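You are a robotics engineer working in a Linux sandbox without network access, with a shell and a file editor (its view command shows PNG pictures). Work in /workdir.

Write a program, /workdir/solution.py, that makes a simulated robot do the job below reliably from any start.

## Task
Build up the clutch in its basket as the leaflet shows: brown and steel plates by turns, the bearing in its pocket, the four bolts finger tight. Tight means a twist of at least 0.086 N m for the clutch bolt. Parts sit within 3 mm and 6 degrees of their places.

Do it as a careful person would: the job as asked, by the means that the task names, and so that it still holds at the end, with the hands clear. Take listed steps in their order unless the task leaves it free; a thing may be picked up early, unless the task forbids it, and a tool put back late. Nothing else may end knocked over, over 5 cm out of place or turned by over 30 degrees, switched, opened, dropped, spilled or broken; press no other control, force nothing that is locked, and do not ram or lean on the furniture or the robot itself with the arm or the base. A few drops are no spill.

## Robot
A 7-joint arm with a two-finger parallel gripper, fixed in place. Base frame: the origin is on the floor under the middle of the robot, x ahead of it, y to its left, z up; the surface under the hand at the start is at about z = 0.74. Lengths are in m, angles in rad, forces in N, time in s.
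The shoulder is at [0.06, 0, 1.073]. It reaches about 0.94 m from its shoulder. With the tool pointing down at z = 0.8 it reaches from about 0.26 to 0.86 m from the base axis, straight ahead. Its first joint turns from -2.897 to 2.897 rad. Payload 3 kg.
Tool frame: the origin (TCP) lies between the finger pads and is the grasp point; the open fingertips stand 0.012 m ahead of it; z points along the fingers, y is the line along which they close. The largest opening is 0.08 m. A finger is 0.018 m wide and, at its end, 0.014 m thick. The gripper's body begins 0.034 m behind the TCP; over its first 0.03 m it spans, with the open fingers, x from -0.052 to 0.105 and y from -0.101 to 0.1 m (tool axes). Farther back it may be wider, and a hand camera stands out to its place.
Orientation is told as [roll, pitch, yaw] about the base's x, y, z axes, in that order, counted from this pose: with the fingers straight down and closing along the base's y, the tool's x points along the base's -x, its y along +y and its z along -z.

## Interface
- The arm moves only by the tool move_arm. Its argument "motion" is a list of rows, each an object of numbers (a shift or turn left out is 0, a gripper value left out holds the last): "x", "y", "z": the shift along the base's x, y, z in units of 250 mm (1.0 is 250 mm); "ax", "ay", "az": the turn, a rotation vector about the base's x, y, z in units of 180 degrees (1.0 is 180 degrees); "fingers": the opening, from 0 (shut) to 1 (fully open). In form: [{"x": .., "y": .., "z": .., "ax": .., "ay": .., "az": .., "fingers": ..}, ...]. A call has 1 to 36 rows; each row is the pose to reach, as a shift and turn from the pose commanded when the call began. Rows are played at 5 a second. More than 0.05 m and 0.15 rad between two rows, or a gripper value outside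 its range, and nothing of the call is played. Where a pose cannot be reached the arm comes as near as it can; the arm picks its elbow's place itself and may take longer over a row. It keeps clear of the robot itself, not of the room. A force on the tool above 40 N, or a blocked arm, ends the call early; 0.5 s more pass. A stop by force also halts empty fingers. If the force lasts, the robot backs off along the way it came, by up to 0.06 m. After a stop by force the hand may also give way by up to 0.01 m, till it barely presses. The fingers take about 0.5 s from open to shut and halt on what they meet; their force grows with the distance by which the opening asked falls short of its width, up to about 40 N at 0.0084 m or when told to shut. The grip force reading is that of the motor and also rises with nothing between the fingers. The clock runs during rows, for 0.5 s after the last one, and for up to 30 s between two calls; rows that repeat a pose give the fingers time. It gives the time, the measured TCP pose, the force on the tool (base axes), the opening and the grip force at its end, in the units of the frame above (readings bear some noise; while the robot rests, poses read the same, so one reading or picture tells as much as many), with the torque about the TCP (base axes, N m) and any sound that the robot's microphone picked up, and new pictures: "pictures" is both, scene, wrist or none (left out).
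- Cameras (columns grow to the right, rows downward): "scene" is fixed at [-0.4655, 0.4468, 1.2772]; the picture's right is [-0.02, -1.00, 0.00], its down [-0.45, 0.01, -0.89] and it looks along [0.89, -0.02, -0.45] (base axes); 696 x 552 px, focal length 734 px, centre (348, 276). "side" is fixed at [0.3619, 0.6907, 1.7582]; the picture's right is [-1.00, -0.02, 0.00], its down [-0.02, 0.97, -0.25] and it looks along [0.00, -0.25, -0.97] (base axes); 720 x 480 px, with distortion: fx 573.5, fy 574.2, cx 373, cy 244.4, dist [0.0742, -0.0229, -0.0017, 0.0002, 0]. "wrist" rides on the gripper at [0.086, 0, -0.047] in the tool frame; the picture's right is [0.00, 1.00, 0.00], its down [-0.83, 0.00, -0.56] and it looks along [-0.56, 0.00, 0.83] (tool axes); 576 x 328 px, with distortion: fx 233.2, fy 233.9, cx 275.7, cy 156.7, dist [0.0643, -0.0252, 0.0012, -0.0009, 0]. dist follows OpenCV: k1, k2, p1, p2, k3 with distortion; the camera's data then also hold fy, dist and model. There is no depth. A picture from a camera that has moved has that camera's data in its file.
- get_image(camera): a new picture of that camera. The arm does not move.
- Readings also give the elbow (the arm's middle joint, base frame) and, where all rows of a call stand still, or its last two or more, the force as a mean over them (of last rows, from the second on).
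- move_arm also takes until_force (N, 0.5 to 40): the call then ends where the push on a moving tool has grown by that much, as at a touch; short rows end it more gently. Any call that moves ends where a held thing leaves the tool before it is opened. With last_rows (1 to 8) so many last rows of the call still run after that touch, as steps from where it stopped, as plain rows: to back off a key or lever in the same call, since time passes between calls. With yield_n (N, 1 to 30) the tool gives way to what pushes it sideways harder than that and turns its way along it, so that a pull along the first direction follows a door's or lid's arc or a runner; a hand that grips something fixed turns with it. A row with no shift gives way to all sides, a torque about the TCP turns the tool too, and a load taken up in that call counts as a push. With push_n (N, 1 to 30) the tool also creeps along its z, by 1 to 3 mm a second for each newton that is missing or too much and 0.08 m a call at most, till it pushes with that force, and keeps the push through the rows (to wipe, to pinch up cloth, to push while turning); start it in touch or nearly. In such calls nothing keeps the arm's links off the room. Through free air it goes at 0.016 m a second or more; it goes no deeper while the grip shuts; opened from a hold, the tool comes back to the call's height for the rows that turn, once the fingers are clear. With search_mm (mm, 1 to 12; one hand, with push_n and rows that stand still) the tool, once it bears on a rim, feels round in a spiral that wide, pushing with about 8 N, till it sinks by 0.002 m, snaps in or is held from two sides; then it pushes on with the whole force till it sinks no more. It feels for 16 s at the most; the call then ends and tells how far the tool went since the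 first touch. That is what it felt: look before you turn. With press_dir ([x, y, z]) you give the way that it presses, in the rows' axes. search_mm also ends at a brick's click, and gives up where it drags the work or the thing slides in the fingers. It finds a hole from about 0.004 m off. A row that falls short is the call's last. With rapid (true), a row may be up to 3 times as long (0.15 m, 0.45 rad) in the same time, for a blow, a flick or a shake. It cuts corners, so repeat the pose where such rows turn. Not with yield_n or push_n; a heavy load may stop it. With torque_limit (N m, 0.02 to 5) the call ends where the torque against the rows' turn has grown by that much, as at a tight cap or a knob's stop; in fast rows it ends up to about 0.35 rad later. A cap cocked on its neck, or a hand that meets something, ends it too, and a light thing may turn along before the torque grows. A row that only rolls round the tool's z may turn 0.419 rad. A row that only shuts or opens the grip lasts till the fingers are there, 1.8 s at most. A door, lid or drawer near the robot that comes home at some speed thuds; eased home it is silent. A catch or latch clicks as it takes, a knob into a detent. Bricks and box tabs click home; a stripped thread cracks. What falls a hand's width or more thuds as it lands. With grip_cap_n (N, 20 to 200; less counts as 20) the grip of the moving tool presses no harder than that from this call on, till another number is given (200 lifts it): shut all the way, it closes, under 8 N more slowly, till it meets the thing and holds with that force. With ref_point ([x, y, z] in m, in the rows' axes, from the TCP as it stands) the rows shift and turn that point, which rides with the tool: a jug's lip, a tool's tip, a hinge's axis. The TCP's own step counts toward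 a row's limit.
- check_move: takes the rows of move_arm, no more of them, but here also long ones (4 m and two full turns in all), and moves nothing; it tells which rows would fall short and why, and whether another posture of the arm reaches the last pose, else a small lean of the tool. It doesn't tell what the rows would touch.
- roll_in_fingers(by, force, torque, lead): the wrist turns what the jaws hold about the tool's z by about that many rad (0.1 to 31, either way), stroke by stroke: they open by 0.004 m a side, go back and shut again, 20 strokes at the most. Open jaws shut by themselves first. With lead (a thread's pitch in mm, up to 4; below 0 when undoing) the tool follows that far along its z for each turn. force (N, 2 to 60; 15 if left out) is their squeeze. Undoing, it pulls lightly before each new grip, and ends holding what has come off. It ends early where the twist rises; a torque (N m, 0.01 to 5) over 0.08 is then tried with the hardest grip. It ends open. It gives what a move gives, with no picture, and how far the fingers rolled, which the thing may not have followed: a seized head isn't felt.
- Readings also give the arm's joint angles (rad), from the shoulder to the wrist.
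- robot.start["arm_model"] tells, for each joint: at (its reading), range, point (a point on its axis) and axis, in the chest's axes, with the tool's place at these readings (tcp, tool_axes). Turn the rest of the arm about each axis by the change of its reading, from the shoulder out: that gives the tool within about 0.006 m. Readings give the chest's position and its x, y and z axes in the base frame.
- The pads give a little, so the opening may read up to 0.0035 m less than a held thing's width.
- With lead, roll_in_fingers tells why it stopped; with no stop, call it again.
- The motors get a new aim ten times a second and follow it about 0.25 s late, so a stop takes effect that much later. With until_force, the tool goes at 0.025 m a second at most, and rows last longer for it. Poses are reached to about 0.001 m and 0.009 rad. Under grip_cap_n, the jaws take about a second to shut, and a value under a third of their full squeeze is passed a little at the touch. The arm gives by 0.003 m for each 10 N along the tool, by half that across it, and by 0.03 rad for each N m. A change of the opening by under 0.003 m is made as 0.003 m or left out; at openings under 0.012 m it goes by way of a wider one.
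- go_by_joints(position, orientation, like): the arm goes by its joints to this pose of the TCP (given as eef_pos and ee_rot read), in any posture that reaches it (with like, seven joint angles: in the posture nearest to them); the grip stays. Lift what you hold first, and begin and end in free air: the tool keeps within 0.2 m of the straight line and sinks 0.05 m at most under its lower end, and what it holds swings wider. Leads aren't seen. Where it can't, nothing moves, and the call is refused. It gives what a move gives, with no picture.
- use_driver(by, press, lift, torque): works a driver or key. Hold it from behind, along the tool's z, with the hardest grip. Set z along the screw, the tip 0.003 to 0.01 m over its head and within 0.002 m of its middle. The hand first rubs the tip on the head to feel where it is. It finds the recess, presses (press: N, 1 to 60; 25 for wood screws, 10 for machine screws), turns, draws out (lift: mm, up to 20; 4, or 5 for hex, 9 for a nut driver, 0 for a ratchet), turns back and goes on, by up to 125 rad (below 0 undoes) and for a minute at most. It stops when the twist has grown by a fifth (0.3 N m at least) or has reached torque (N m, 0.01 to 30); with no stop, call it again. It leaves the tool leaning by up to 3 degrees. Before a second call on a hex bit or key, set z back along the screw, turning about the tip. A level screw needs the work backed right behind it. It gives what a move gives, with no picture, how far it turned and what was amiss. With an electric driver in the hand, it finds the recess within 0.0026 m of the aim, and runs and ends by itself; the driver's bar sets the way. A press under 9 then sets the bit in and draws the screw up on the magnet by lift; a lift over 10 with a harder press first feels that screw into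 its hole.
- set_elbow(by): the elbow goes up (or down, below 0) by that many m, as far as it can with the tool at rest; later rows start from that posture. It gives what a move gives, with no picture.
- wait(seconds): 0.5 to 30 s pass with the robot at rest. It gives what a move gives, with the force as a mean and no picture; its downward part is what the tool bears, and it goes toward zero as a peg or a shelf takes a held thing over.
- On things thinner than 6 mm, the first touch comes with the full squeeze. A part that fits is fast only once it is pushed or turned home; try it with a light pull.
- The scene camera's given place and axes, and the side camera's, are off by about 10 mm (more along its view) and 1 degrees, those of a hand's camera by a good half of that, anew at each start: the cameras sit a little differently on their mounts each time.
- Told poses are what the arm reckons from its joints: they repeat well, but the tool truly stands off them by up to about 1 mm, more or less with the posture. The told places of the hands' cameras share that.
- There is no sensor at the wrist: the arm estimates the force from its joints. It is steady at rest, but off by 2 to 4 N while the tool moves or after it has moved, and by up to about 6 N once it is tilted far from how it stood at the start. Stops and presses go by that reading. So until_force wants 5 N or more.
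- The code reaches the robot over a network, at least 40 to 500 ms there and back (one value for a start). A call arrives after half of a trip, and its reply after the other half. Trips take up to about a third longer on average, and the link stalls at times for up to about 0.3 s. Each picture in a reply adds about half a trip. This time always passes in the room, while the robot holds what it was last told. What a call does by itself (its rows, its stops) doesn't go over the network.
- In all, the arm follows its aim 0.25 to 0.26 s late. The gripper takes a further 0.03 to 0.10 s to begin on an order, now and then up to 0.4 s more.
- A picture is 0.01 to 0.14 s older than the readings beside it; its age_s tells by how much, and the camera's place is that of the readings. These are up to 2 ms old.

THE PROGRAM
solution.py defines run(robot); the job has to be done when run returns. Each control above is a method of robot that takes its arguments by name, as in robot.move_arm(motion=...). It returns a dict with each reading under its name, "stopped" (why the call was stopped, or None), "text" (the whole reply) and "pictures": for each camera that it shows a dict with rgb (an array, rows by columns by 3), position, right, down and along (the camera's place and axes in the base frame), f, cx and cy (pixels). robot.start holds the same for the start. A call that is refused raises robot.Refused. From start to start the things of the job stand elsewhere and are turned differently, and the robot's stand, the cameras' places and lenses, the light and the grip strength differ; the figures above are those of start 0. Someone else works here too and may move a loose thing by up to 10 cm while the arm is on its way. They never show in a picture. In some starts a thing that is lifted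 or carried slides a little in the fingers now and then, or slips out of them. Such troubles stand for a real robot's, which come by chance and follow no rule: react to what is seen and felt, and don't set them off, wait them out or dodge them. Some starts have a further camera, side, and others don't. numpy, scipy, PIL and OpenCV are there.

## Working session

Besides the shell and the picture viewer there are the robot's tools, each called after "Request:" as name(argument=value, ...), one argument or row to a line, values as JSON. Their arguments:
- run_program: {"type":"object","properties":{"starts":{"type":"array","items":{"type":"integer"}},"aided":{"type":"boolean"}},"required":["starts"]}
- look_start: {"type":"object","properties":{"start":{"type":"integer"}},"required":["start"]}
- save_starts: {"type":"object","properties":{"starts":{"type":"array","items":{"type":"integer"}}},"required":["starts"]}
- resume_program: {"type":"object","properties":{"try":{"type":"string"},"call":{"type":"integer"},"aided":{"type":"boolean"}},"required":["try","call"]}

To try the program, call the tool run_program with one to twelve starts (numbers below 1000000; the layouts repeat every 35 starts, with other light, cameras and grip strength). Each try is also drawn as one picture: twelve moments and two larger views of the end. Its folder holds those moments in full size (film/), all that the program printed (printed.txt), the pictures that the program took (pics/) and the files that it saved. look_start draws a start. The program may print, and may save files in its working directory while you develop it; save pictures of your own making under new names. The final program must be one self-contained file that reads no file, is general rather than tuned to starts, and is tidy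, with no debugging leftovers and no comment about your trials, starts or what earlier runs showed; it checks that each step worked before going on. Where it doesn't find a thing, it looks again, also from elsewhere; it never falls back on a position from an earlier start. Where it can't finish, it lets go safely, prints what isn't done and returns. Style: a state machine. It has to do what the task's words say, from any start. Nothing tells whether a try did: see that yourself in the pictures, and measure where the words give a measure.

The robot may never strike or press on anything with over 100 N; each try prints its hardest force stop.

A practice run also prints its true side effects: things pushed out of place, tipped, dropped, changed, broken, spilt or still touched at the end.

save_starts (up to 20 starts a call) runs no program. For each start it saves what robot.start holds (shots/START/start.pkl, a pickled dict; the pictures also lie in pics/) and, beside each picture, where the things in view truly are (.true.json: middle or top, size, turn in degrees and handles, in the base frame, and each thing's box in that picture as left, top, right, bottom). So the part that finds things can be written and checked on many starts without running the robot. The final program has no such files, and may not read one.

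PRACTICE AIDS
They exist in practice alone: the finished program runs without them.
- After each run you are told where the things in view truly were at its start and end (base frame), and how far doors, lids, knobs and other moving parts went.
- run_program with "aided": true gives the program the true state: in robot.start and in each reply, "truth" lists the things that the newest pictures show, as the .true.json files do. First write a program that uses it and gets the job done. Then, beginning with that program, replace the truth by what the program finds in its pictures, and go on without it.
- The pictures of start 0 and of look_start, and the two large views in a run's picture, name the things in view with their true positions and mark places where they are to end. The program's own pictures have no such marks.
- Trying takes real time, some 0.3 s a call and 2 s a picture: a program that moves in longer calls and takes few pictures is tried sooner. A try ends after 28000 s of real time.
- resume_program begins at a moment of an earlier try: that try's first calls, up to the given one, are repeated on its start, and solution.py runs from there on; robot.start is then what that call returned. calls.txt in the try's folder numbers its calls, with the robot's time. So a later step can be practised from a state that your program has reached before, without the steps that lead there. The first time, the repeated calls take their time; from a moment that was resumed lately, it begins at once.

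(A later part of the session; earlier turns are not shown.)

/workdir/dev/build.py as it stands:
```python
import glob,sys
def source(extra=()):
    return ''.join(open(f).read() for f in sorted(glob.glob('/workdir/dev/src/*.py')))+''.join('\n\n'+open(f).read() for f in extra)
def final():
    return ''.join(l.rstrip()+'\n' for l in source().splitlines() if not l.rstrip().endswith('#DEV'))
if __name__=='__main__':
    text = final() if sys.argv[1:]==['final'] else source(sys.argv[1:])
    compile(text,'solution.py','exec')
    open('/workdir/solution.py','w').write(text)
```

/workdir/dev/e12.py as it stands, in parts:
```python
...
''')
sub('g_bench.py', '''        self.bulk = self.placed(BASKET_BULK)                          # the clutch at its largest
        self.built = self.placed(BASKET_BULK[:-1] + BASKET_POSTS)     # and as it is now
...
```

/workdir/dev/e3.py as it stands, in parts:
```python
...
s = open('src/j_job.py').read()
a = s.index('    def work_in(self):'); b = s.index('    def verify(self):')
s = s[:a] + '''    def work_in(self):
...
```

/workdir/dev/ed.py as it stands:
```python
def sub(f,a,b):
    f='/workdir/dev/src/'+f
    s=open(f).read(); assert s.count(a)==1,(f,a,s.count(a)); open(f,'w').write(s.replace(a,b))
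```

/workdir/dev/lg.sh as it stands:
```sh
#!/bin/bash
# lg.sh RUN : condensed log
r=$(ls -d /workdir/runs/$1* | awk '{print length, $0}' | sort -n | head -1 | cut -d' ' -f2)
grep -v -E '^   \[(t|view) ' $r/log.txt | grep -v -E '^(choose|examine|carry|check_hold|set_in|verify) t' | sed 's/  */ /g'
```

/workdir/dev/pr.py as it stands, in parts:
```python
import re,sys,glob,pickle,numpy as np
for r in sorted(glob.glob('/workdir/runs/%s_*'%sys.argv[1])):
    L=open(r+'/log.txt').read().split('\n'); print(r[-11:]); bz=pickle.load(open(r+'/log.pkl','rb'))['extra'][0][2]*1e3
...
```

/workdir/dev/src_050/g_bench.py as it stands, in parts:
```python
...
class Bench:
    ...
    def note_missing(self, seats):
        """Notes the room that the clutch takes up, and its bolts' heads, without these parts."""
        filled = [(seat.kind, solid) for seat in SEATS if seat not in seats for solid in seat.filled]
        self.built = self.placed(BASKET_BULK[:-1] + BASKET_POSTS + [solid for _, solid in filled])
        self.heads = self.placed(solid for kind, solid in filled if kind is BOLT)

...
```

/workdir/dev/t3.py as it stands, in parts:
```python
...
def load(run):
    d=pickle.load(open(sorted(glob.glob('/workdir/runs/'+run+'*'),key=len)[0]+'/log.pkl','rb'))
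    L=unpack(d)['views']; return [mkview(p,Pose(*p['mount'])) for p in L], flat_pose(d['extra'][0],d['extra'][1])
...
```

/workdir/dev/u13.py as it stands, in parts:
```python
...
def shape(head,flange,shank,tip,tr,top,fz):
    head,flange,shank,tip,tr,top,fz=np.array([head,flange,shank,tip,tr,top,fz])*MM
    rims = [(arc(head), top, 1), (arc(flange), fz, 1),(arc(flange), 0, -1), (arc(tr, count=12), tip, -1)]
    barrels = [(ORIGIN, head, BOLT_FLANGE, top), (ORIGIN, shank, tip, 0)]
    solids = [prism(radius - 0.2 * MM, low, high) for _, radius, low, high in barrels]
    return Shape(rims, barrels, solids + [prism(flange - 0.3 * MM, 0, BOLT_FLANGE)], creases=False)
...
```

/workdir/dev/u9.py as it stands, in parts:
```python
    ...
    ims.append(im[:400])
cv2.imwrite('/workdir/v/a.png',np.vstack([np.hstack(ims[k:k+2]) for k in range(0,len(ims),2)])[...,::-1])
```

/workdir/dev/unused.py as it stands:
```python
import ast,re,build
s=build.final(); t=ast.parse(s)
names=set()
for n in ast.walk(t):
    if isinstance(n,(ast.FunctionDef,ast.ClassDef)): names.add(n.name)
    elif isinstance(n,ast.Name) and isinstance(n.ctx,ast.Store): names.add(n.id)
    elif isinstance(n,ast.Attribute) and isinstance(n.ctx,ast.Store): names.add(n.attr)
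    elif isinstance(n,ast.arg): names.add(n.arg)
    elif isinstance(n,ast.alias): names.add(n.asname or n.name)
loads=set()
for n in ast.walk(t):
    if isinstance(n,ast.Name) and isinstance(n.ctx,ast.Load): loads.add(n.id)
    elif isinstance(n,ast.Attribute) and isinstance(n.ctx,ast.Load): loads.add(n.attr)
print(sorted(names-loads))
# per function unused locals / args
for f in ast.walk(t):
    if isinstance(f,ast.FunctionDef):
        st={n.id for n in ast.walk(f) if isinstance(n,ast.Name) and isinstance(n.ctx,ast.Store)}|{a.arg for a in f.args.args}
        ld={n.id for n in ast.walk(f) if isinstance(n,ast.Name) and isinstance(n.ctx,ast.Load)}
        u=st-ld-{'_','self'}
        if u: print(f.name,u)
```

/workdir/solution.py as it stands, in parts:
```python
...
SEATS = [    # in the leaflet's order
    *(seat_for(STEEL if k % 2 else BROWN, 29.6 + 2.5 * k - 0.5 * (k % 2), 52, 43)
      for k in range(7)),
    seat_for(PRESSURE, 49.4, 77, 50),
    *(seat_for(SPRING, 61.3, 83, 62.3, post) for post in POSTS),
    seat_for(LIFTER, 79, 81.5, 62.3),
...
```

```bash
cd /workdir/dev; ./lg.sh 052_start144 | grep -v "tighten w" | cut -c1-110 | tail -32; grep -A14 "tighten w 1[23]" ../runs/052_start144/log.txt | grep '\[t ' | tail -14 | cut -c1-170; python3 build.py final; awk 'length>100 {print FILENAME": "FNR": "length}' ../solution.py; python3 unused.py; wc ../solution.py; grep -n "DEV\|open(\|pickle\|truth" ../solution.py
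```

```text
Setback: the bearing has left its pocket
recover t 1786
search_basket t 1800
 stray bearing q 0.30 n 288 at [-17.53 40.2 58.24] tilt 55.6
survey t 1826
 measure bearing q 0.88 at [-16.33 122.12 9.23] tilt 0.0
 measure bearing q 0.27 at [ 217.39 -200.13 17.03] tilt 29.2
 measure bearing q 0.23 at [ 218.14 -227.24 20.06] tilt 0.0
 measure bearing q 0.41 at [24.88 54.75 15.71] tilt 34.1
 measure bearing q 0.30 at [ 220.3 -172.85 16.75] tilt 29.3
 measure bearing q 0.14 at [-237.46 -89.81 10.29] tilt 0.0
 measure bearing q 0.19 at [-232.8 -10.93 14.9 ] tilt 28.3
 measure bearing q 0.85 at [-16.58 121.86 10.03] tilt 0.1
plan t 1874
 grasp cost 0.06 own 0.00 final True twist 41 lean 0 r 589 yaw 67 room 34 obstruction 0.00 tips 5.5
pick t 1874
 hover q 0.76 n 80 moved [ 0.15 -0.64 -0.14 -0.4 -0.53 -0.02]
 release at [ 0. 0. 85.], twist 76 lean 0 w 25.0
 truly bearing off [-0.79 0.17 -0.76] tilt 0 thought 0
 hold same 0.63 n 69 other 0.58 n 72 [ -3.48 -0.04 1.93 -0.48 -25.73 -0.07]
 in hand q 0.63 n 69 moved [-0.13 -0.07 -0.03 -0.6 2.8 -0.06] slide 0.1
 off by [-0.12 -0.25 -0.01 4.79 1.22 -2.12]
 part at [-0.17 0.01 84.99]
 seated q 0.74 n 80 off [-0.54 0.43 -0.4 0.43 0.27 -0. ]
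tighten t 1902
tighten t 1971
tighten t 2039
check_bearing t 2039
 seated q 0.75 n 80 off [-0.35 -0.76 -0.63 -0.02 -0.43 0. ]
finish t 2042
The clutch is built up and its bolts are tight.
real time 784
   [t 1971.2 real 528 n3 p [322.  482.9 851.9] err [ 0.3  0.2 -0.8  2.2  3.3 -1. ] F [2.3, 0.3, 0.8, 0.01] w 20.2 g 0  ]
   [t 1974.3 real 529 n10 p [379.5 484.1 849.9] err [-0.2  0.1 -0.3 -1.7 -1.  -3. ] F [0.6, -0.9, 0.2, 0.17] w 20.2 g 0  ]
   [t 2022.2 real 677 n4 p [379.9 482.  836.3] err [-0.2 -0.2  0.4 -0.1 -1.2  5.3] F [0.2, -2.9, -0.4, 0.22] w 11.2 g 20  ]
   [t 2023.8 real 688 n4 p [380.5 480.7 836.3] err [ 0.5 -0.4  0.4  4.3 -1.5  1. ] F [1.5, -3.1, 2.0, 0.09] w 12.3 g 20  ]
   [t 2025.3 real 698 n4 p [380.1 482.1 836.4] err [ 0.  -0.1  0.5  3.9 -0.8  8.3] F [3.0, -0.3, 0.0, 0.15] w 11.2 g 20  ]
   [t 2026.9 real 709 n4 p [380.1 480.7 836.3] err [ 0.1 -0.4  0.4  3.4 -1.3  1. ] F [0.9, 0.5, 3.2, 0.16] w 12.3 g 20  ]
   [t 2028.4 real 718 n4 p [379.8 482.  836.4] err [-0.3 -0.2  0.5 -0.1 -1.2  3.3] F [0.5, -2.4, 1.4, 0.25] w 11.2 g 20  ]
   [t 2030.0 real 729 n4 p [380.3 480.8 836.3] err [ 0.3 -0.3  0.4  6.3 -1.8  7. ] F [1.4, -0.5, -1.3, 0.23] w 12.3 g 20  ]
   [t 2031.6 real 740 n4 p [380.3 481.8 836.3] err [ 0.2 -0.4  0.4  5.7  1.3  6.3] F [1.3, -1.4, -1.2, 0.08] w 11.1 g 20  ]
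   [t 2033.2 real 752 n4 p [380.7 480.8 836.1] err [ 0.7 -0.3  0.2  3.7  0.6  2.9] F [1.5, -0.3, 3.1, 0.04] w 12.3 g 20  ]
   [t 2034.8 real 764 n4 p [379.9 482.  836.2] err [-0.2 -0.2  0.3 -0.3  0.8  8.3] F [0.7, -2.1, 0.5, 0.12] w 11.1 g 20  ]
   [t 2036.3 real 775 n4 p [380.7 480.6 836.3] err [ 0.7 -0.5  0.4  1.4 -1.   2.9] F [4.1, -3.0, 2.1, 0.13] w 12.3 g 20  ]
   [t 2037.5 real 780 n2 p [380.3 480.9 836.3] err [ 0.3 -0.2  0.4  1.4 -1.   2.9] F [1.6, -0.3, 0.3, 0.04] w 20.3 g 0  ]
   [t 2038.9 real 781 n3 p [380.2 480.8 852.5] err [ 0.2 -0.3  0.6  1.4 -1.   2.9] F [0.4, -1.5, -1.0, 0.13] w 20.3 g 0  ]
../solution.py: 911: 101
['_', '__call__', '__init__', '__matmul__']
  2153  12805 101661 ../solution.py
```

```bash
cd /workdir/dev; python3 - <<'E'
from ed import sub
sub('g_bench.py','''        filled = [(seat.kind, solid) for seat in SEATS if seat not in seats for solid in seat.filled]
''','''        filled = [(s.kind, solid) for s in SEATS if s not in seats for solid in s.filled]
''')
E
python3 build.py final; awk 'length>100 {print FILENAME": "FNR": "length}' ../solution.py; grep -n -i -E "trial|earlier|tried|\btry\b|practice|debug|TODO " ../solution.py | grep -v "self.todo"; grep -n "print(" ../solution.py; sed -n 1,40p ../solution.py; tail -25 ../solution.py; python3 -m pyflakes ../solution.py 2>&1 | head
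```

```text
574:        trial_mount, trial_basket = mount.nudged(step[:6]), basket.nudged(step[6:])
575:        terms = [scale @ (view.tool @ trial_mount @ pose).step_from(trial_basket)
577:        return np.concatenate([*terms, trial_mount.step_from(told) / spread(6, 6, 0.7, 0.7),
578:                               trial_basket.axis[:2] / (0.03 * DEG)])
821:        try:
1117:    for tried, (distance, twist, lean) in enumerate(CALIBRATION_VIEWS):
1118:        if tried - len(views) > 2:
1586:            tried = sum(length(tool.step_from(old) / spread(10, 10, 15, 15)) < 1 for old in avoid)
1587:            cost = grasp.cost + twist_cost(tool) + 1.5 * tried + DETOUR * (not grasp.final)
1744:            try:
1747:                print(f"Setback: {setback}")
1979:                print(f"The {kind.name} has slid in the fingers.")
2140:        print("The clutch is built up and its bolts are tight.")
2149:        print("Not done:", "; ".join(missing + ["bolt not tightened"] * len(self.loose)))
"""Builds up the clutch in its basket, in the order of the leaflet.

The hand camera finds the parts by their colours and measures them by fitting
outline models to the edges in its pictures.  A state machine takes each part
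through the same states: find, pick, check the hold, fit, verify.
"""
import contextlib
import itertools
from dataclasses import dataclass

import cv2
import numpy as np
from scipy import fft, ndimage
from scipy.optimize import least_squares
from scipy.spatial.transform import Rotation

MM = 0.001
DEG = np.pi / 180
X, Y, Z = np.eye(3)


# ---------------------------------------------------------------- geometry

def turn(vector):
    return Rotation.from_rotvec(vector).as_matrix()


def turn_vector(matrix):
    return Rotation.from_matrix(matrix).as_rotvec()


def length(vector):
    return np.linalg.norm(vector, axis=-1)


def unit(vector):
    return vector / np.maximum(length(vector), 1e-12)[..., None]


def wrap(angle, period=2 * np.pi):
        self.let_go()
        self.pilot.straighten()
        if not self.todo:
            return self.tighten
        if self.seat not in (None, BORE):
            return self.verify
        return self.search_basket if self.astray else self.survey

    def finish(self):
        with contextlib.suppress(*self.troubles):
            self.pilot.rise(0.1)
        print("The clutch is built up and its bolts are tight.")

    def give_up(self):
        if self.pilot is not None:
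            with contextlib.suppress(*self.troubles):
                if self.holding:
                    self.pilot.lower(self.height_of(self.held))
                self.let_go()
        missing = [f"{seat.kind.name} not fitted" for seat in self.todo]
        print("Not done:", "; ".join(missing + ["bolt not tightened"] * len(self.loose)))


def run(robot):
    Job(robot).run()
python3.13: No module named pyflakes
```

Request:
run_program(
  starts=[175,176,177,178,179,180,181,182,183,184,185,186],
)

```text
start 175: the program ran to its end; ended at 1781 s after 933 calls; force stops 0; side effects: none; picture: runs/053_start175/film.png
truly, at the start (base frame, m): friction plate middle [0.325, 0.377, 0.752], turned -45.0 degrees; steel plate middle [0.464, 0.203, 0.751], turned -41.0 degrees; friction plate middle [0.161, 0.535, 0.752], turned -45.0 degrees; steel plate middle [0.553, 0.299, 0.751], turned -46.0 degrees; friction plate middle [0.255, 0.629, 0.752], turned -45.0 degrees; steel plate middle [0.67, 0.412, 0.748], turned -46.0 degrees; friction plate middle [0.349, 0.723, 0.752], turned -45.0 degrees; pressure plate middle [0.473, 0.595, 0.749], turned -126.0 degrees; clutch spring middle [0.325, 0.541, 0.752], turned -136.0 degrees; clutch spring middle [0.421, 0.668, 0.752], turned -20.0 degrees; clutch spring middle [0.338, 0.598, 0.752], turned 101.0 degrees; clutch spring middle [0.269, 0.527, 0.752], turned 157.0 degrees; lifter plate middle [0.225, 0.413, 0.749], turned -45.0 degrees; release bearing middle [0.409, 0.32, 0.745], turned -154.0 degrees; clutch bolt middle [0.436, 0.364, 0.748], turned -98.0 degrees; clutch bolt middle [0.455, 0.4, 0.748], turned 32.0 degrees
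truly, at the end (base frame, m): friction plate middle [0.421, 0.482, 0.767], turned 45.0 degrees; steel plate middle [0.421, 0.482, 0.77], turned -45.0 degrees; friction plate middle [0.421, 0.481, 0.772], turned -45.0 degrees; steel plate middle [0.421, 0.481, 0.775], turned -46.0 degrees; friction plate middle [0.421, 0.481, 0.777], turned -46.0 degrees; steel plate middle [0.421, 0.481, 0.78], turned -46.0 degrees; friction plate middle [0.421, 0.482, 0.782], turned 0.0 degrees; pressure plate middle [0.421, 0.482, 0.793], turned 135.0 degrees; clutch spring middle [0.421, 0.507, 0.801], turned -136.0 degrees; clutch spring middle [0.445, 0.482, 0.801], turned -19.0 degrees; clutch spring middle [0.42, 0.456, 0.801], turned 102.0 degrees; clutch spring middle [0.395, 0.481, 0.801], turned 142.0 degrees; lifter plate middle [0.42, 0.481, 0.816], turned 45.0 degrees; release bearing middle [0.42, 0.481, 0.82], turned -108.0 degrees; clutch bolt middle [0.421, 0.507, 0.818], turned -35.0 degrees; clutch bolt middle [0.421, 0.457, 0.818], turned -44.0 degrees
The clutch is built up and its bolts are tight.

start 176: the program ran to its end; ended at 1909 s after 938 calls; force stops 0; side effects: none; picture: runs/053_start176/film.png
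truly, at the start (base frame, m): friction plate middle [0.378, 0.456, 0.752], turned -49.0 degrees; steel plate middle [0.556, 0.293, 0.751], turned -46.0 degrees; friction plate middle [0.231, 0.606, 0.752], turned -45.0 degrees; steel plate middle [0.624, 0.404, 0.751], turned -45.0 degrees; friction plate middle [0.325, 0.7, 0.752], turned -45.0 degrees; steel plate middle [0.725, 0.459, 0.751], turned -49.0 degrees; friction plate middle [0.419, 0.794, 0.752], turned -45.0 degrees; pressure plate middle [0.585, 0.693, 0.749], turned -35.0 degrees; clutch spring middle [0.352, 0.553, 0.752], turned 73.0 degrees; clutch spring middle [0.403, 0.353, 0.752], turned 30.0 degrees; clutch spring middle [0.695, 0.613, 0.752], turned -117.0 degrees; clutch spring middle [0.384, 0.634, 0.752], turned 130.0 degrees; lifter plate middle [0.3, 0.521, 0.753], turned -40.0 degrees; release bearing middle [0.489, 0.384, 0.745], turned 176.0 degrees; clutch bolt middle [0.523, 0.478, 0.748], turned 69.0 degrees; clutch bolt middle [0.569, 0.46, 0.755], turned -45.0 degrees
truly, at the end (base frame, m): friction plate middle [0.491, 0.552, 0.767], turned 45.0 degrees; steel plate middle [0.491, 0.552, 0.77], turned -45.0 degrees; friction plate middle [0.491, 0.552, 0.772], turned -45.0 degrees; steel plate middle [0.491, 0.552, 0.775], turned 45.0 degrees; friction plate middle [0.491, 0.553, 0.777], turned -45.0 degrees; steel plate middle [0.49, 0.553, 0.78], turned 135.0 degrees; friction plate middle [0.491, 0.552, 0.782], turned -135.0 degrees; pressure plate middle [0.492, 0.552, 0.793], turned -135.0 degrees; clutch spring middle [0.491, 0.577, 0.801], turned 118.0 degrees; clutch spring middle [0.466, 0.553, 0.801], turned 46.0 degrees; clutch spring middle [0.516, 0.552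, 0.801], turned 123.0 degrees; clutch spring middle [0.491, 0.527, 0.801], turned 112.0 degrees; lifter plate middle [0.491, 0.552, 0.816], turned 45.0 degrees; release bearing middle [0.491, 0.552, 0.82], turned -134.0 degrees; clutch bolt middle [0.491, 0.527, 0.818], turned -16.0 degrees; clutch bolt middle [0.491, 0.577, 0.818], turned -65.0 degrees
The clutch is built up and its bolts are tight.

start 177: the program ran to its end; ended at 1857 s after 921 calls; force stops 0; side effects: none; picture: runs/053_start177/film.png
truly, at the start (base frame, m): friction plate middle [0.281, 0.342, 0.752], turned -45.0 degrees; steel plate middle [0.461, 0.164, 0.751], turned -44.0 degrees; friction plate middle [0.112, 0.489, 0.752], turned -45.0 degrees; steel plate middle [0.514, 0.264, 0.751], turned -46.0 degrees; friction plate middle [0.208, 0.579, 0.752], turned -42.0 degrees; steel plate middle [0.647, 0.375, 0.749], turned -49.0 degrees; friction plate middle [0.313, 0.688, 0.752], turned -45.0 degrees; pressure plate middle [0.451, 0.588, 0.749], turned -47.0 degrees; clutch spring middle [0.551, 0.48, 0.752], turned 177.0 degrees; clutch spring middle [0.361, 0.207, 0.752], turned -20.0 degrees; clutch spring middle [0.427, 0.702, 0.752], turned -125.0 degrees; clutch spring middle [0.275, 0.526, 0.752], turned 66.0 degrees; lifter plate middle [0.212, 0.433, 0.753], turned -36.0 degrees; release bearing middle [0.371, 0.292, 0.745], turned 87.0 degrees; clutch bolt middle [0.395, 0.35, 0.748], turned 23.0 degrees; clutch bolt middle [0.463, 0.354, 0.755], turned -45.0 degrees
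truly, at the end (base frame, m): friction plate middle [0.385, 0.446, 0.767], turned 45.0 degrees; steel plate middle [0.385, 0.446, 0.77], turned 44.0 degrees; friction plate middle [0.386, 0.446, 0.772], turned -45.0 degrees; steel plate middle [0.386, 0.446, 0.775], turned -45.0 degrees; friction plate middle [0.385, 0.446, 0.777], turned -45.0 degrees; steel plate middle [0.385, 0.446, 0.78], turned 0.0 degrees; friction plate middle [0.385, 0.445, 0.782], turned -45.0 degrees; pressure plate middle [0.385, 0.445, 0.793], turned -45.0 degrees; clutch spring middle [0.385, 0.421, 0.801], turned 176.0 degrees; clutch spring middle [0.385, 0.47, 0.801], turned 5.0 degrees; clutch spring middle [0.41, 0.446, 0.801], turned -109.0 degrees; clutch spring middle [0.36, 0.446, 0.801], turned 55.0 degrees; lifter plate middle [0.385, 0.446, 0.816], turned -45.0 degrees; release bearing middle [0.385, 0.446, 0.82], turned 87.0 degrees; clutch bolt middle [0.385, 0.421, 0.818], turned -37.0 degrees; clutch bolt middle [0.385, 0.471, 0.818], turned -97.0 degrees
Setback: the spring is not under the hand
The spring has slid in the fingers.
The clutch is built up and its bolts are tight.

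start 178: the program ran to its end; ended at 1904 s after 970 calls; force stops 0; side effects: none; picture: runs/053_start178/film.png
truly, at the start (base frame, m): friction plate middle [0.216, 0.34, 0.752], turned -42.0 degrees; steel plate middle [0.374, 0.188, 0.751], turned -49.0 degrees; friction plate middle [0.054, 0.5, 0.752], turned -45.0 degrees; steel plate middle [0.466, 0.275, 0.751], turned -46.0 degrees; friction plate middle [0.156, 0.601, 0.752], turned -45.0 degrees; steel plate middle [0.573, 0.379, 0.75], turned -57.0 degrees; friction plate middle [0.243, 0.688, 0.752], turned -45.0 degrees; pressure plate middle [0.432, 0.551, 0.749], turned -122.0 degrees; clutch spring middle [0.382, 0.685, 0.752], turned -71.0 degrees; clutch spring middle [0.29, 0.556, 0.752], turned -142.0 degrees; clutch spring middle [0.352, 0.625, 0.752], turned 41.0 degrees; clutch spring middle [0.52, 0.464, 0.752], turned -7.0 degrees; lifter plate middle [0.185, 0.469, 0.743], turned -45.0 degrees; release bearing middle [0.292, 0.26, 0.745], turned -86.0 degrees; clutch bolt middle [0.326, 0.355, 0.748], turned -10.0 degrees; clutch bolt middle [0.374, 0.375, 0.748], turned -9.0 degrees
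truly, at the end (base frame, m): friction plate middle [0.315, 0.446, 0.767], turned 45.0 degrees; steel plate middle [0.315, 0.446, 0.77], turned -45.0 degrees; friction plate middle [0.315, 0.446, 0.772], turned -45.0 degrees; steel plate middle [0.314, 0.446, 0.775], turned -45.0 degrees; friction plate middle [0.315, 0.447, 0.777], turned -45.0 degrees; steel plate middle [0.314, 0.446, 0.78], turned 45.0 degrees; friction plate middle [0.314, 0.446, 0.782], turned -45.0 degrees; pressure plate middle [0.314, 0.446, 0.793], turned -45.0 degrees; clutch spring middle [0.339, 0.446, 0.801], turned -28.0 degrees; clutch spring middle [0.289, 0.446, 0.801], turned -173.0 degrees; clutch spring middle [0.314, 0.42, 0.801], turned 40.0 degrees; clutch spring middle [0.314, 0.471, 0.801], turned 8.0 degrees; lifter plate middle [0.314, 0.446, 0.816], turned -45.0 degrees; release bearing middle [0.314, 0.446, 0.82], turned -77.0 degrees; clutch bolt middle [0.315, 0.471, 0.818], turned -75.0 degrees; clutch bolt middle [0.315, 0.421, 0.818], turned -23.0 degrees
The clutch is built up and its bolts are tight.

start 179: the program ran to its end; ended at 1766 s after 935 calls; force stops 0; side effects: none; picture: runs/053_start179/film.png
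truly, at the start (base frame, m): friction plate middle [0.257, 0.37, 0.752], turned -40.0 degrees; steel plate middle [0.396, 0.216, 0.751], turned -47.0 degrees; friction plate middle [0.09, 0.535, 0.752], turned -45.0 degrees; steel plate middle [0.494, 0.305, 0.751], turned -45.0 degrees; friction plate middle [0.191, 0.63, 0.752], turned -45.0 degrees; steel plate middle [0.581, 0.437, 0.747], turned -40.0 degrees; friction plate middle [0.278, 0.723, 0.752], turned -45.0 degrees; pressure plate middle [0.368, 0.647, 0.749], turned -38.0 degrees; clutch spring middle [0.431, 0.575, 0.752], turned 155.0 degrees; clutch spring middle [0.138, 0.376, 0.752], turned 95.0 degrees; clutch spring middle [0.273, 0.542, 0.752], turned 146.0 degrees; clutch spring middle [0.465, 0.547, 0.752], turned -93.0 degrees; lifter plate middle [0.153, 0.447, 0.753], turned -51.0 degrees; release bearing middle [0.353, 0.294, 0.745], turned 134.0 degrees; clutch bolt middle [0.369, 0.394, 0.748], turned 0.0 degrees; clutch bolt middle [0.413, 0.338, 0.748], turned -76.0 degrees
truly, at the end (base frame, m): friction plate middle [0.349, 0.482, 0.767], turned 46.0 degrees; steel plate middle [0.35, 0.482, 0.77], turned -44.0 degrees; friction plate middle [0.35, 0.481, 0.772], turned -45.0 degrees; steel plate middle [0.35, 0.482, 0.775], turned -45.0 degrees; friction plate middle [0.351, 0.482, 0.777], turned -45.0 degrees; steel plate middle [0.35, 0.481, 0.78], turned 0.0 degrees; friction plate middle [0.35, 0.482, 0.782], turned -45.0 degrees; pressure plate middle [0.35, 0.482, 0.793], turned -45.0 degrees; clutch spring middle [0.375, 0.482, 0.801], turned 155.0 degrees; clutch spring middle [0.324, 0.482, 0.801], turned 140.0 degrees; clutch spring middle [0.35, 0.507, 0.801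], turned 146.0 degrees; clutch spring middle [0.35, 0.456, 0.801], turned -85.0 degrees; lifter plate middle [0.349, 0.481, 0.816], turned 45.0 degrees; release bearing middle [0.349, 0.481, 0.82], turned 141.0 degrees; clutch bolt middle [0.35, 0.457, 0.818], turned -35.0 degrees; clutch bolt middle [0.35, 0.507, 0.818], turned -36.0 degrees
The spring has slid in the fingers.
The clutch is built up and its bolts are tight.

start 180: the program ran to its end; ended at 1782 s after 980 calls; force stops 0; side effects: none; picture: runs/053_start180/film.png
truly, at the start (base frame, m): friction plate middle [0.278, 0.346, 0.752], turned -47.0 degrees; steel plate middle [0.404, 0.221, 0.747], turned -45.0 degrees; friction plate middle [0.124, 0.496, 0.752], turned -48.0 degrees; steel plate middle [0.54, 0.286, 0.751], turned -45.0 degrees; friction plate middle [0.219, 0.594, 0.752], turned -45.0 degrees; steel plate middle [0.642, 0.346, 0.751], turned -45.0 degrees; friction plate middle [0.313, 0.688, 0.752], turned -45.0 degrees; pressure plate middle [0.499, 0.546, 0.749], turned -41.0 degrees; clutch spring middle [0.39, 0.563, 0.752], turned 91.0 degrees; clutch spring middle [0.421, 0.65, 0.752], turned 134.0 degrees; clutch spring middle [0.35, 0.605, 0.752], turned -168.0 degrees; clutch spring middle [0.229, 0.477, 0.752], turned -9.0 degrees; lifter plate middle [0.189, 0.403, 0.753], turned -42.0 degrees; release bearing middle [0.346, 0.289, 0.745], turned 22.0 degrees; clutch bolt middle [0.461, 0.311, 0.748], turned 78.0 degrees; clutch bolt middle [0.44, 0.362, 0.748], turned 59.0 degrees
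truly, at the end (base frame, m): friction plate middle [0.385, 0.446, 0.767], turned 45.0 degrees; steel plate middle [0.385, 0.446, 0.775], turned -45.0 degrees; friction plate middle [0.385, 0.446, 0.772], turned -45.0 degrees; steel plate middle [0.385, 0.446, 0.77], turned -45.0 degrees; friction plate middle [0.385, 0.446, 0.777], turned -45.0 degrees; steel plate middle [0.385, 0.446, 0.78], turned 45.0 degrees; friction plate middle [0.385, 0.446, 0.782], turned -45.0 degrees; pressure plate middle [0.385, 0.446, 0.793], turned -45.0 degrees; clutch spring middle [0.385, 0.47, 0.801], turned 77.0 degrees; clutch spring middle [0.41, 0.445, 0.801], turned 150.0 degrees; clutch spring middle [0.385, 0.421, 0.801], turned 178.0 degrees; clutch spring middle [0.36, 0.446, 0.801], turned -25.0 degrees; lifter plate middle [0.385, 0.446, 0.816], turned 45.0 degrees; release bearing middle [0.385, 0.447, 0.82], turned 21.0 degrees; clutch bolt middle [0.385, 0.471, 0.818], turned 65.0 degrees; clutch bolt middle [0.385, 0.421, 0.818], turned -34.0 degrees
The clutch is built up and its bolts are tight.

start 181: the program ran to its end; ended at 1933 s after 1102 calls; force stops 0; side effects: none; picture: runs/053_start181/film.png
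truly, at the start (base frame, m): friction plate middle [0.339, 0.264, 0.752], turned -47.0 degrees; steel plate middle [0.478, 0.13, 0.749], turned -21.0 degrees; friction plate middle [0.196, 0.429, 0.752], turned -45.0 degrees; steel plate middle [0.606, 0.201, 0.751], turned -46.0 degrees; friction plate middle [0.29, 0.523, 0.752], turned -45.0 degrees; steel plate middle [0.681, 0.32, 0.747], turned -48.0 degrees; friction plate middle [0.384, 0.617, 0.752], turned -45.0 degrees; pressure plate middle [0.552, 0.481, 0.749], turned -43.0 degrees; clutch spring middle [0.579, 0.281, 0.752], turned 53.0 degrees; clutch spring middle [0.628, 0.406, 0.752], turned 55.0 degrees; clutch spring middle [0.369, 0.447, 0.752], turned -85.0 degrees; clutch spring middle [0.456, 0.499, 0.752], turned -121.0 degrees; lifter plate middle [0.297, 0.382, 0.749], turned -35.0 degrees; release bearing middle [0.376, 0.175, 0.745], turned -6.0 degrees; clutch bolt middle [0.428, 0.206, 0.748], turned 22.0 degrees; clutch bolt middle [0.515, 0.297, 0.748], turned -121.0 degrees
truly, at the end (base frame, m): friction plate middle [0.457, 0.376, 0.767], turned -135.0 degrees; steel plate middle [0.456, 0.375, 0.775], turned -135.0 degrees; friction plate middle [0.456, 0.375, 0.772], turned -135.0 degrees; steel plate middle [0.457, 0.376, 0.77], turned -135.0 degrees; friction plate middle [0.456, 0.376, 0.777], turned -136.0 degrees; steel plate middle [0.456, 0.375, 0.78], turned -91.0 degrees; friction plate middle [0.456, 0.375, 0.782], turned -135.0 degrees; pressure plate middle [0.456, 0.376, 0.793], turned 135.0 degrees; clutch spring middle [0.456, 0.401, 0.801], turned 22.0 degrees; clutch spring middle [0.48, 0.375, 0.801], turned 150.0 degrees; clutch spring middle [0.431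, 0.376, 0.801], turned -101.0 degrees; clutch spring middle [0.455, 0.35, 0.801], turned -147.0 degrees; lifter plate middle [0.455, 0.375, 0.816], turned -45.0 degrees; release bearing middle [0.455, 0.375, 0.82], turned 11.0 degrees; clutch bolt middle [0.456, 0.4, 0.818], turned -58.0 degrees; clutch bolt middle [0.456, 0.35, 0.818], turned -59.0 degrees
Setback: the arm was stopped on its way: stopped in row 5: the held thing left the tool; the commanded pose is now the measured one
Setback: the pressure plate does not sit in its place
Setback: the hand was stopped on its way up: stopped in row 4: the held thing left the tool; the commanded pose is now the measured one
The clutch is built up and its bolts are tight.

start 182: the program ran to its end; ended at 1679 s after 964 calls; force stops 0; side effects: none; picture: runs/053_start182/film.png
truly, at the start (base frame, m): friction plate middle [0.316, 0.387, 0.752], turned -45.0 degrees; steel plate middle [0.457, 0.206, 0.751], turned -51.0 degrees; friction plate middle [0.161, 0.535, 0.752], turned -45.0 degrees; steel plate middle [0.569, 0.303, 0.751], turned -44.0 degrees; friction plate middle [0.295, 0.588, 0.748], turned -40.0 degrees; steel plate middle [0.692, 0.388, 0.747], turned -50.0 degrees; friction plate middle [0.349, 0.723, 0.752], turned -45.0 degrees; pressure plate middle [0.473, 0.659, 0.749], turned 123.0 degrees; clutch spring middle [0.527, 0.589, 0.752], turned -82.0 degrees; clutch spring middle [0.612, 0.445, 0.752], turned -102.0 degrees; clutch spring middle [0.585, 0.566, 0.752], turned -95.0 degrees; clutch spring middle [0.196, 0.417, 0.752], turned -70.0 degrees; lifter plate middle [0.236, 0.454, 0.753], turned -45.0 degrees; release bearing middle [0.407, 0.273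, 0.745], turned 76.0 degrees; clutch bolt middle [0.403, 0.339, 0.748], turned -3.0 degrees; clutch bolt middle [0.507, 0.35, 0.748], turned 88.0 degrees
truly, at the end (base frame, m): friction plate middle [0.42, 0.482, 0.767], turned 45.0 degrees; steel plate middle [0.42, 0.482, 0.77], turned -45.0 degrees; friction plate middle [0.42, 0.482, 0.772], turned -45.0 degrees; steel plate middle [0.421, 0.481, 0.775], turned -45.0 degrees; friction plate middle [0.42, 0.481, 0.782], turned 0.0 degrees; steel plate middle [0.421, 0.482, 0.78], turned 45.0 degrees; friction plate middle [0.42, 0.482, 0.777], turned -45.0 degrees; pressure plate middle [0.42, 0.481, 0.793], turned -135.0 degrees; clutch spring middle [0.42, 0.457, 0.801], turned -82.0 degrees; clutch spring middle [0.421, 0.506, 0.801], turned -88.0 degrees; clutch spring middle [0.445, 0.482, 0.801], turned -79.0 degrees; clutch spring middle [0.395, 0.482, 0.801], turned -129.0 degrees; lifter plate middle [0.42, 0.482, 0.816], turned -45.0 degrees; release bearing middle [0.42, 0.482, 0.82], turned 45.0 degrees; clutch bolt middle [0.421, 0.507, 0.818], turned -94.0 degrees; clutch bolt middle [0.421, 0.457, 0.818], turned -43.0 degrees
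The clutch is built up and its bolts are tight.

start 183: the program ran to its end; ended at 1793 s after 961 calls; force stops 0; side effects: none; picture: runs/053_start183/film.png
truly, at the start (base frame, m): friction plate middle [0.539, -0.032, 0.752], turned -86.0 degrees; steel plate middle [0.542, -0.229, 0.751], turned -87.0 degrees; friction plate middle [0.544, 0.198, 0.752], turned -90.0 degrees; steel plate middle [0.656, -0.24, 0.751], turned -91.0 degrees; friction plate middle [0.675, 0.215, 0.752], turned -90.0 degrees; steel plate middle [0.852, -0.226, 0.748], turned -76.0 degrees; friction plate middle [0.821, 0.217, 0.752], turned -88.0 degrees; pressure plate middle [0.854, 0.029, 0.749], turned -100.0 degrees; clutch spring middle [0.477, 0.089, 0.752], turned 79.0 degrees; clutch spring middle [0.859, -0.134, 0.752], turned -57.0 degrees; clutch spring middle [0.738, 0.094, 0.752], turned -63.0 degrees; clutch spring middle [0.625, -0.077, 0.752], turned -2.0 degrees; lifter plate middle [0.537, 0.1, 0.753], turned -88.0 degrees; release bearing middle [0.502, -0.135, 0.745], turned -52.0 degrees; clutch bolt middle [0.585, -0.115, 0.748], turned 85.0 degrees; clutch bolt middle [0.684, -0.153, 0.748], turned 54.0 degrees
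truly, at the end (base frame, m): friction plate middle [0.688, -0.007, 0.767], turned -90.0 degrees; steel plate middle [0.688, -0.007, 0.77], turned 180.0 degrees; friction plate middle [0.688, -0.007, 0.772], turned -90.0 degrees; steel plate middle [0.688, -0.007, 0.775], turned 180.0 degrees; friction plate middle [0.688, -0.007, 0.777], turned -180.0 degrees; steel plate middle [0.688, -0.007, 0.78], turned 90.0 degrees; friction plate middle [0.688, -0.007, 0.782], turned -180.0 degrees; pressure plate middle [0.688, -0.007, 0.793], turned -89.0 degrees; clutch spring middle [0.67, 0.011, 0.801], turned 63.0 degrees; clutch spring middle [0.705, -0.024, 0.801], turned -42.0 degrees; clutch spring middle [0.67, -0.024, 0.801], turned -49.0 degrees; clutch spring middle [0.705, 0.011, 0.801], turned -2.0 degrees; lifter plate middle [0.687, -0.006, 0.816], turned 180.0 degrees; release bearing middle [0.687, -0.006, 0.82], turned -34.0 degrees; clutch bolt middle [0.67, -0.024, 0.818], turned -98.0 degrees; clutch bolt middle [0.706, -0.024, 0.818], turned -100.0 degrees
Setback: the arm was stopped on its way: stopped in row 16: the held thing left the tool; the commanded pose is now the measured one
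Setback: the lifter plate does not sit in its place
The clutch is built up and its bolts are tight.

start 184: the program ran to its end; ended at 1820 s after 953 calls; force stops 0; side effects: none; picture: runs/053_start184/film.png
truly, at the start (base frame, m): friction plate middle [0.274, 0.417, 0.752], turned -41.0 degrees; steel plate middle [0.422, 0.274, 0.751], turned -50.0 degrees; friction plate middle [0.125, 0.571, 0.752], turned -45.0 degrees; steel plate middle [0.529, 0.341, 0.751], turned -45.0 degrees; friction plate middle [0.268, 0.618, 0.747], turned -46.0 degrees; steel plate middle [0.627, 0.405, 0.751], turned -46.0 degrees; friction plate middle [0.372, 0.79, 0.747], turned -51.0 degrees; pressure plate middle [0.511, 0.61, 0.749], turned 50.0 degrees; clutch spring middle [0.471, 0.49, 0.752], turned 176.0 degrees; clutch spring middle [0.396, 0.375, 0.752], turned -14.0 degrees; clutch spring middle [0.59, 0.545, 0.752], turned -75.0 degrees; clutch spring middle [0.408, 0.631, 0.752], turned -21.0 degrees; lifter plate middle [0.183, 0.471, 0.752], turned -39.0 degrees; release bearing middle [0.301, 0.312, 0.745], turned 54.0 degrees; clutch bolt middle [0.428, 0.39, 0.755], turned -45.0 degrees; clutch bolt middle [0.485, 0.408, 0.748], turned 169.0 degrees
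truly, at the end (base frame, m): friction plate middle [0.385, 0.516, 0.767], turned 45.0 degrees; steel plate middle [0.385, 0.517, 0.77], turned 45.0 degrees; friction plate middle [0.385, 0.517, 0.772], turned -45.0 degrees; steel plate middle [0.385, 0.517, 0.775], turned -45.0 degrees; friction plate middle [0.386, 0.517, 0.777], turned 0.0 degrees; steel plate middle [0.385, 0.517, 0.78], turned 45.0 degrees; friction plate middle [0.385, 0.517, 0.782], turned -135.0 degrees; pressure plate middle [0.386, 0.517, 0.793], turned 45.0 degrees; clutch spring middle [0.385, 0.541, 0.801], turned 163.0 degrees; clutch spring middle [0.36, 0.517, 0.801], turned 31.0 degrees; clutch spring middle [0.41, 0.517, 0.801], turned -60.0 degrees; clutch spring middle [0.386, 0.492, 0.801], turned -36.0 degrees; lifter plate middle [0.385, 0.517, 0.816], turned 45.0 degrees; release bearing middle [0.385, 0.517, 0.82], turned 119.0 degrees; clutch bolt middle [0.385, 0.542, 0.818], turned -127.0 degrees; clutch bolt middle [0.36, 0.517, 0.818], turned -45.0 degrees
Setback: the brown plate has slipped out of the fingers
The clutch is built up and its bolts are tight.

start 185: the program ran to its end; ended at 1967 s after 1029 calls; force stops 0; side effects: none; picture: runs/053_start185/film.png
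truly, at the start (base frame, m): friction plate middle [0.281, 0.484, 0.752], turned -45.0 degrees; steel plate middle [0.458, 0.33, 0.751], turned -45.0 degrees; friction plate middle [0.125, 0.641, 0.752], turned -45.0 degrees; steel plate middle [0.539, 0.424, 0.751], turned -48.0 degrees; friction plate middle [0.228, 0.738, 0.752], turned -46.0 degrees; steel plate middle [0.643, 0.497, 0.748], turned -45.0 degrees; friction plate middle [0.334, 0.803, 0.751], turned -46.0 degrees; pressure plate middle [0.461, 0.665, 0.749], turned -119.0 degrees; clutch spring middle [0.271, 0.589, 0.752], turned -48.0 degrees; clutch spring middle [0.573, 0.579, 0.752], turned -73.0 degrees; clutch spring middle [0.293, 0.655, 0.752], turned 134.0 degrees; clutch spring middle [0.373, 0.411, 0.752], turned 31.0 degrees; lifter plate middle [0.181, 0.531, 0.75], turned -41.0 degrees; release bearing middle [0.371, 0.354, 0.745], turned -57.0 degrees; clutch bolt middle [0.39, 0.451, 0.748], turned 43.0 degrees; clutch bolt middle [0.458, 0.453, 0.748], turned 178.0 degrees
truly, at the end (base frame, m): friction plate middle [0.385, 0.588, 0.767], turned 45.0 degrees; steel plate middle [0.385, 0.588, 0.77], turned -45.0 degrees; friction plate middle [0.386, 0.587, 0.772], turned -45.0 degrees; steel plate middle [0.386, 0.588, 0.775], turned -45.0 degrees; friction plate middle [0.386, 0.588, 0.777], turned -45.0 degrees; steel plate middle [0.386, 0.588, 0.78], turned -136.0 degrees; friction plate middle [0.385, 0.587, 0.782], turned 45.0 degrees; pressure plate middle [0.385, 0.587, 0.793], turned 135.0 degrees; clutch spring middle [0.385, 0.613, 0.801], turned -79.0 degrees; clutch spring middle [0.41, 0.587, 0.801], turned -28.0 degrees; clutch spring middle [0.385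, 0.563, 0.801], turned 133.0 degrees; clutch spring middle [0.36, 0.587, 0.801], turned 31.0 degrees; lifter plate middle [0.385, 0.588, 0.816], turned 45.0 degrees; release bearing middle [0.385, 0.588, 0.82], turned -58.0 degrees; clutch bolt middle [0.385, 0.613, 0.818], turned -47.0 degrees; clutch bolt middle [0.385, 0.563, 0.818], turned -44.0 degrees
Setback: the lifter plate is not where it was
The clutch is built up and its bolts are tight.

start 186: the program ran to its end; ended at 1851 s after 1003 calls; force stops 0; side effects: none; picture: runs/053_start186/film.png
truly, at the start (base frame, m): friction plate middle [0.45, 0.38, 0.752], turned -48.0 degrees; steel plate middle [0.625, 0.187, 0.747], turned -42.0 degrees; friction plate middle [0.302, 0.535, 0.752], turned -45.0 degrees; steel plate middle [0.741, 0.298, 0.751], turned -45.0 degrees; friction plate middle [0.394, 0.625, 0.752], turned -44.0 degrees; steel plate middle [0.794, 0.394, 0.751], turned -45.0 degrees; friction plate middle [0.496, 0.725, 0.752], turned -49.0 degrees; pressure plate middle [0.636, 0.627, 0.749], turned -44.0 degrees; clutch spring middle [0.555, 0.597, 0.752], turned 143.0 degrees; clutch spring middle [0.466, 0.282, 0.752], turned 23.0 degrees; clutch spring middle [0.573, 0.261, 0.752], turned 85.0 degrees; clutch spring middle [0.462, 0.553, 0.752], turned -173.0 degrees; lifter plate middle [0.344, 0.427, 0.749], turned -47.0 degrees; release bearing middle [0.509, 0.252, 0.745], turned 157.0 degrees; clutch bolt middle [0.581, 0.305, 0.748], turned 133.0 degrees; clutch bolt middle [0.603, 0.418, 0.748], turned -92.0 degrees
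truly, at the end (base frame, m): friction plate middle [0.562, 0.481, 0.767], turned -45.0 degrees; steel plate middle [0.562, 0.482, 0.77], turned -45.0 degrees; friction plate middle [0.561, 0.481, 0.772], turned -135.0 degrees; steel plate middle [0.562, 0.481, 0.78], turned -45.0 degrees; friction plate middle [0.562, 0.482, 0.777], turned -135.0 degrees; steel plate middle [0.562, 0.482, 0.775], turned -135.0 degrees; friction plate middle [0.562, 0.481, 0.782], turned 180.0 degrees; pressure plate middle [0.562, 0.481, 0.793], turned -135.0 degrees; clutch spring middle [0.587, 0.481, 0.801], turned 173.0 degrees; clutch spring middle [0.537, 0.482, 0.801], turned 38.0 degrees; clutch spring middle [0.562, 0.506, 0.801], turned 100.0 degrees; clutch spring middle [0.562, 0.456, 0.801], turned 171.0 degrees; lifter plate middle [0.562, 0.482, 0.816], turned -45.0 degrees; release bearing middle [0.562, 0.482, 0.82], turned 125.0 degrees; clutch bolt middle [0.562, 0.507, 0.818], turned -49.0 degrees; clutch bolt middle [0.562, 0.457, 0.818], turned -79.0 degrees
Setback: the arm was stopped on its way: stopped in row 7: the held thing left the tool; the commanded pose is now the measured one
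The clutch is built up and its bolts are tight.
```

```bash
cd /workdir; cp solution.py dev/final_053.py; ls runs/053_start181 runs/053_start181/film; ls runs/053_start181/pics | tail -4; du -sh runs; df -h . | tail -1
```

```text
runs/053_start181:
calls.txt
film
film.png
pics
printed.txt
solution.py

runs/053_start181/film:
00_0s.png
01_57s.png
02_119s.png
03_176s.png
04_278s.png
05_432s.png
06_671s.png
07_889s.png
08_1098s.png
09_1285s.png
10_1583s.png
11_1933s.png
974_wrist.json
974_wrist.png
977_wrist.json
977_wrist.png
6.6G	runs
/dev/vda        252G  8.1G   74G  10% /
```

View /workdir/runs/053_start181/film.png

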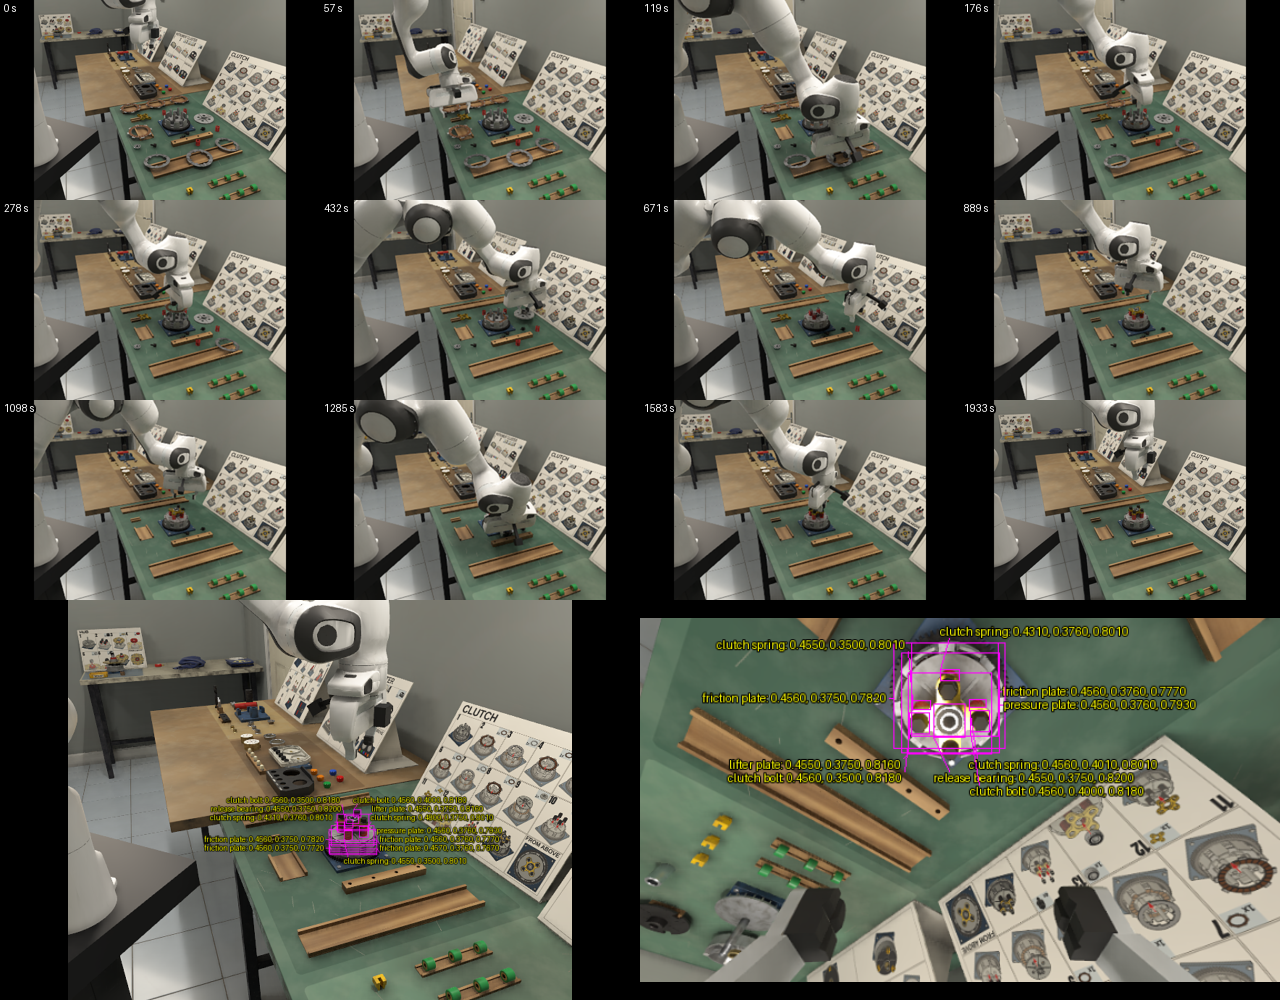

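```bash
cd /workdir; cat > dev/ends.py <<'E'
import sys, glob, cv2, numpy as np, os
ims=[]
for r in sorted(glob.glob('/workdir/runs/%s_*'%sys.argv[1])):
    fs=sorted(glob.glob(r+'/pics/*_wrist.png'), key=lambda f:int(os.path.basename(f).split('_')[0]))
    im=cv2.imread(fs[-1]); h,w=im.shape[:2]
    import json; j=json.load(open(fs[-1][:-4]+'.json'))
    cx,cy=int(j['cx']),int(j['cy'])
    c=im[max(cy-80,0):cy+100, cx-100:cx+100]; c=cv2.resize(c,(360,324),interpolation=cv2.INTER_CUBIC)
    c=np.clip(c*min(2,110/c.mean()),0,255).astype(np.uint8)
    cv2.putText(c,r.split('start')[-1],(3,18),0,.6,(0,255,255),2); ims.append(c)
while len(ims)%4: ims.append(ims[0]*0)
cv2.imwrite('/workdir/v/a.png',np.vstack([np.hstack(ims[i:i+4]) for i in range(0,len(ims),4)]))
E
python3 dev/ends.py 053
```

```text
(no output)
```

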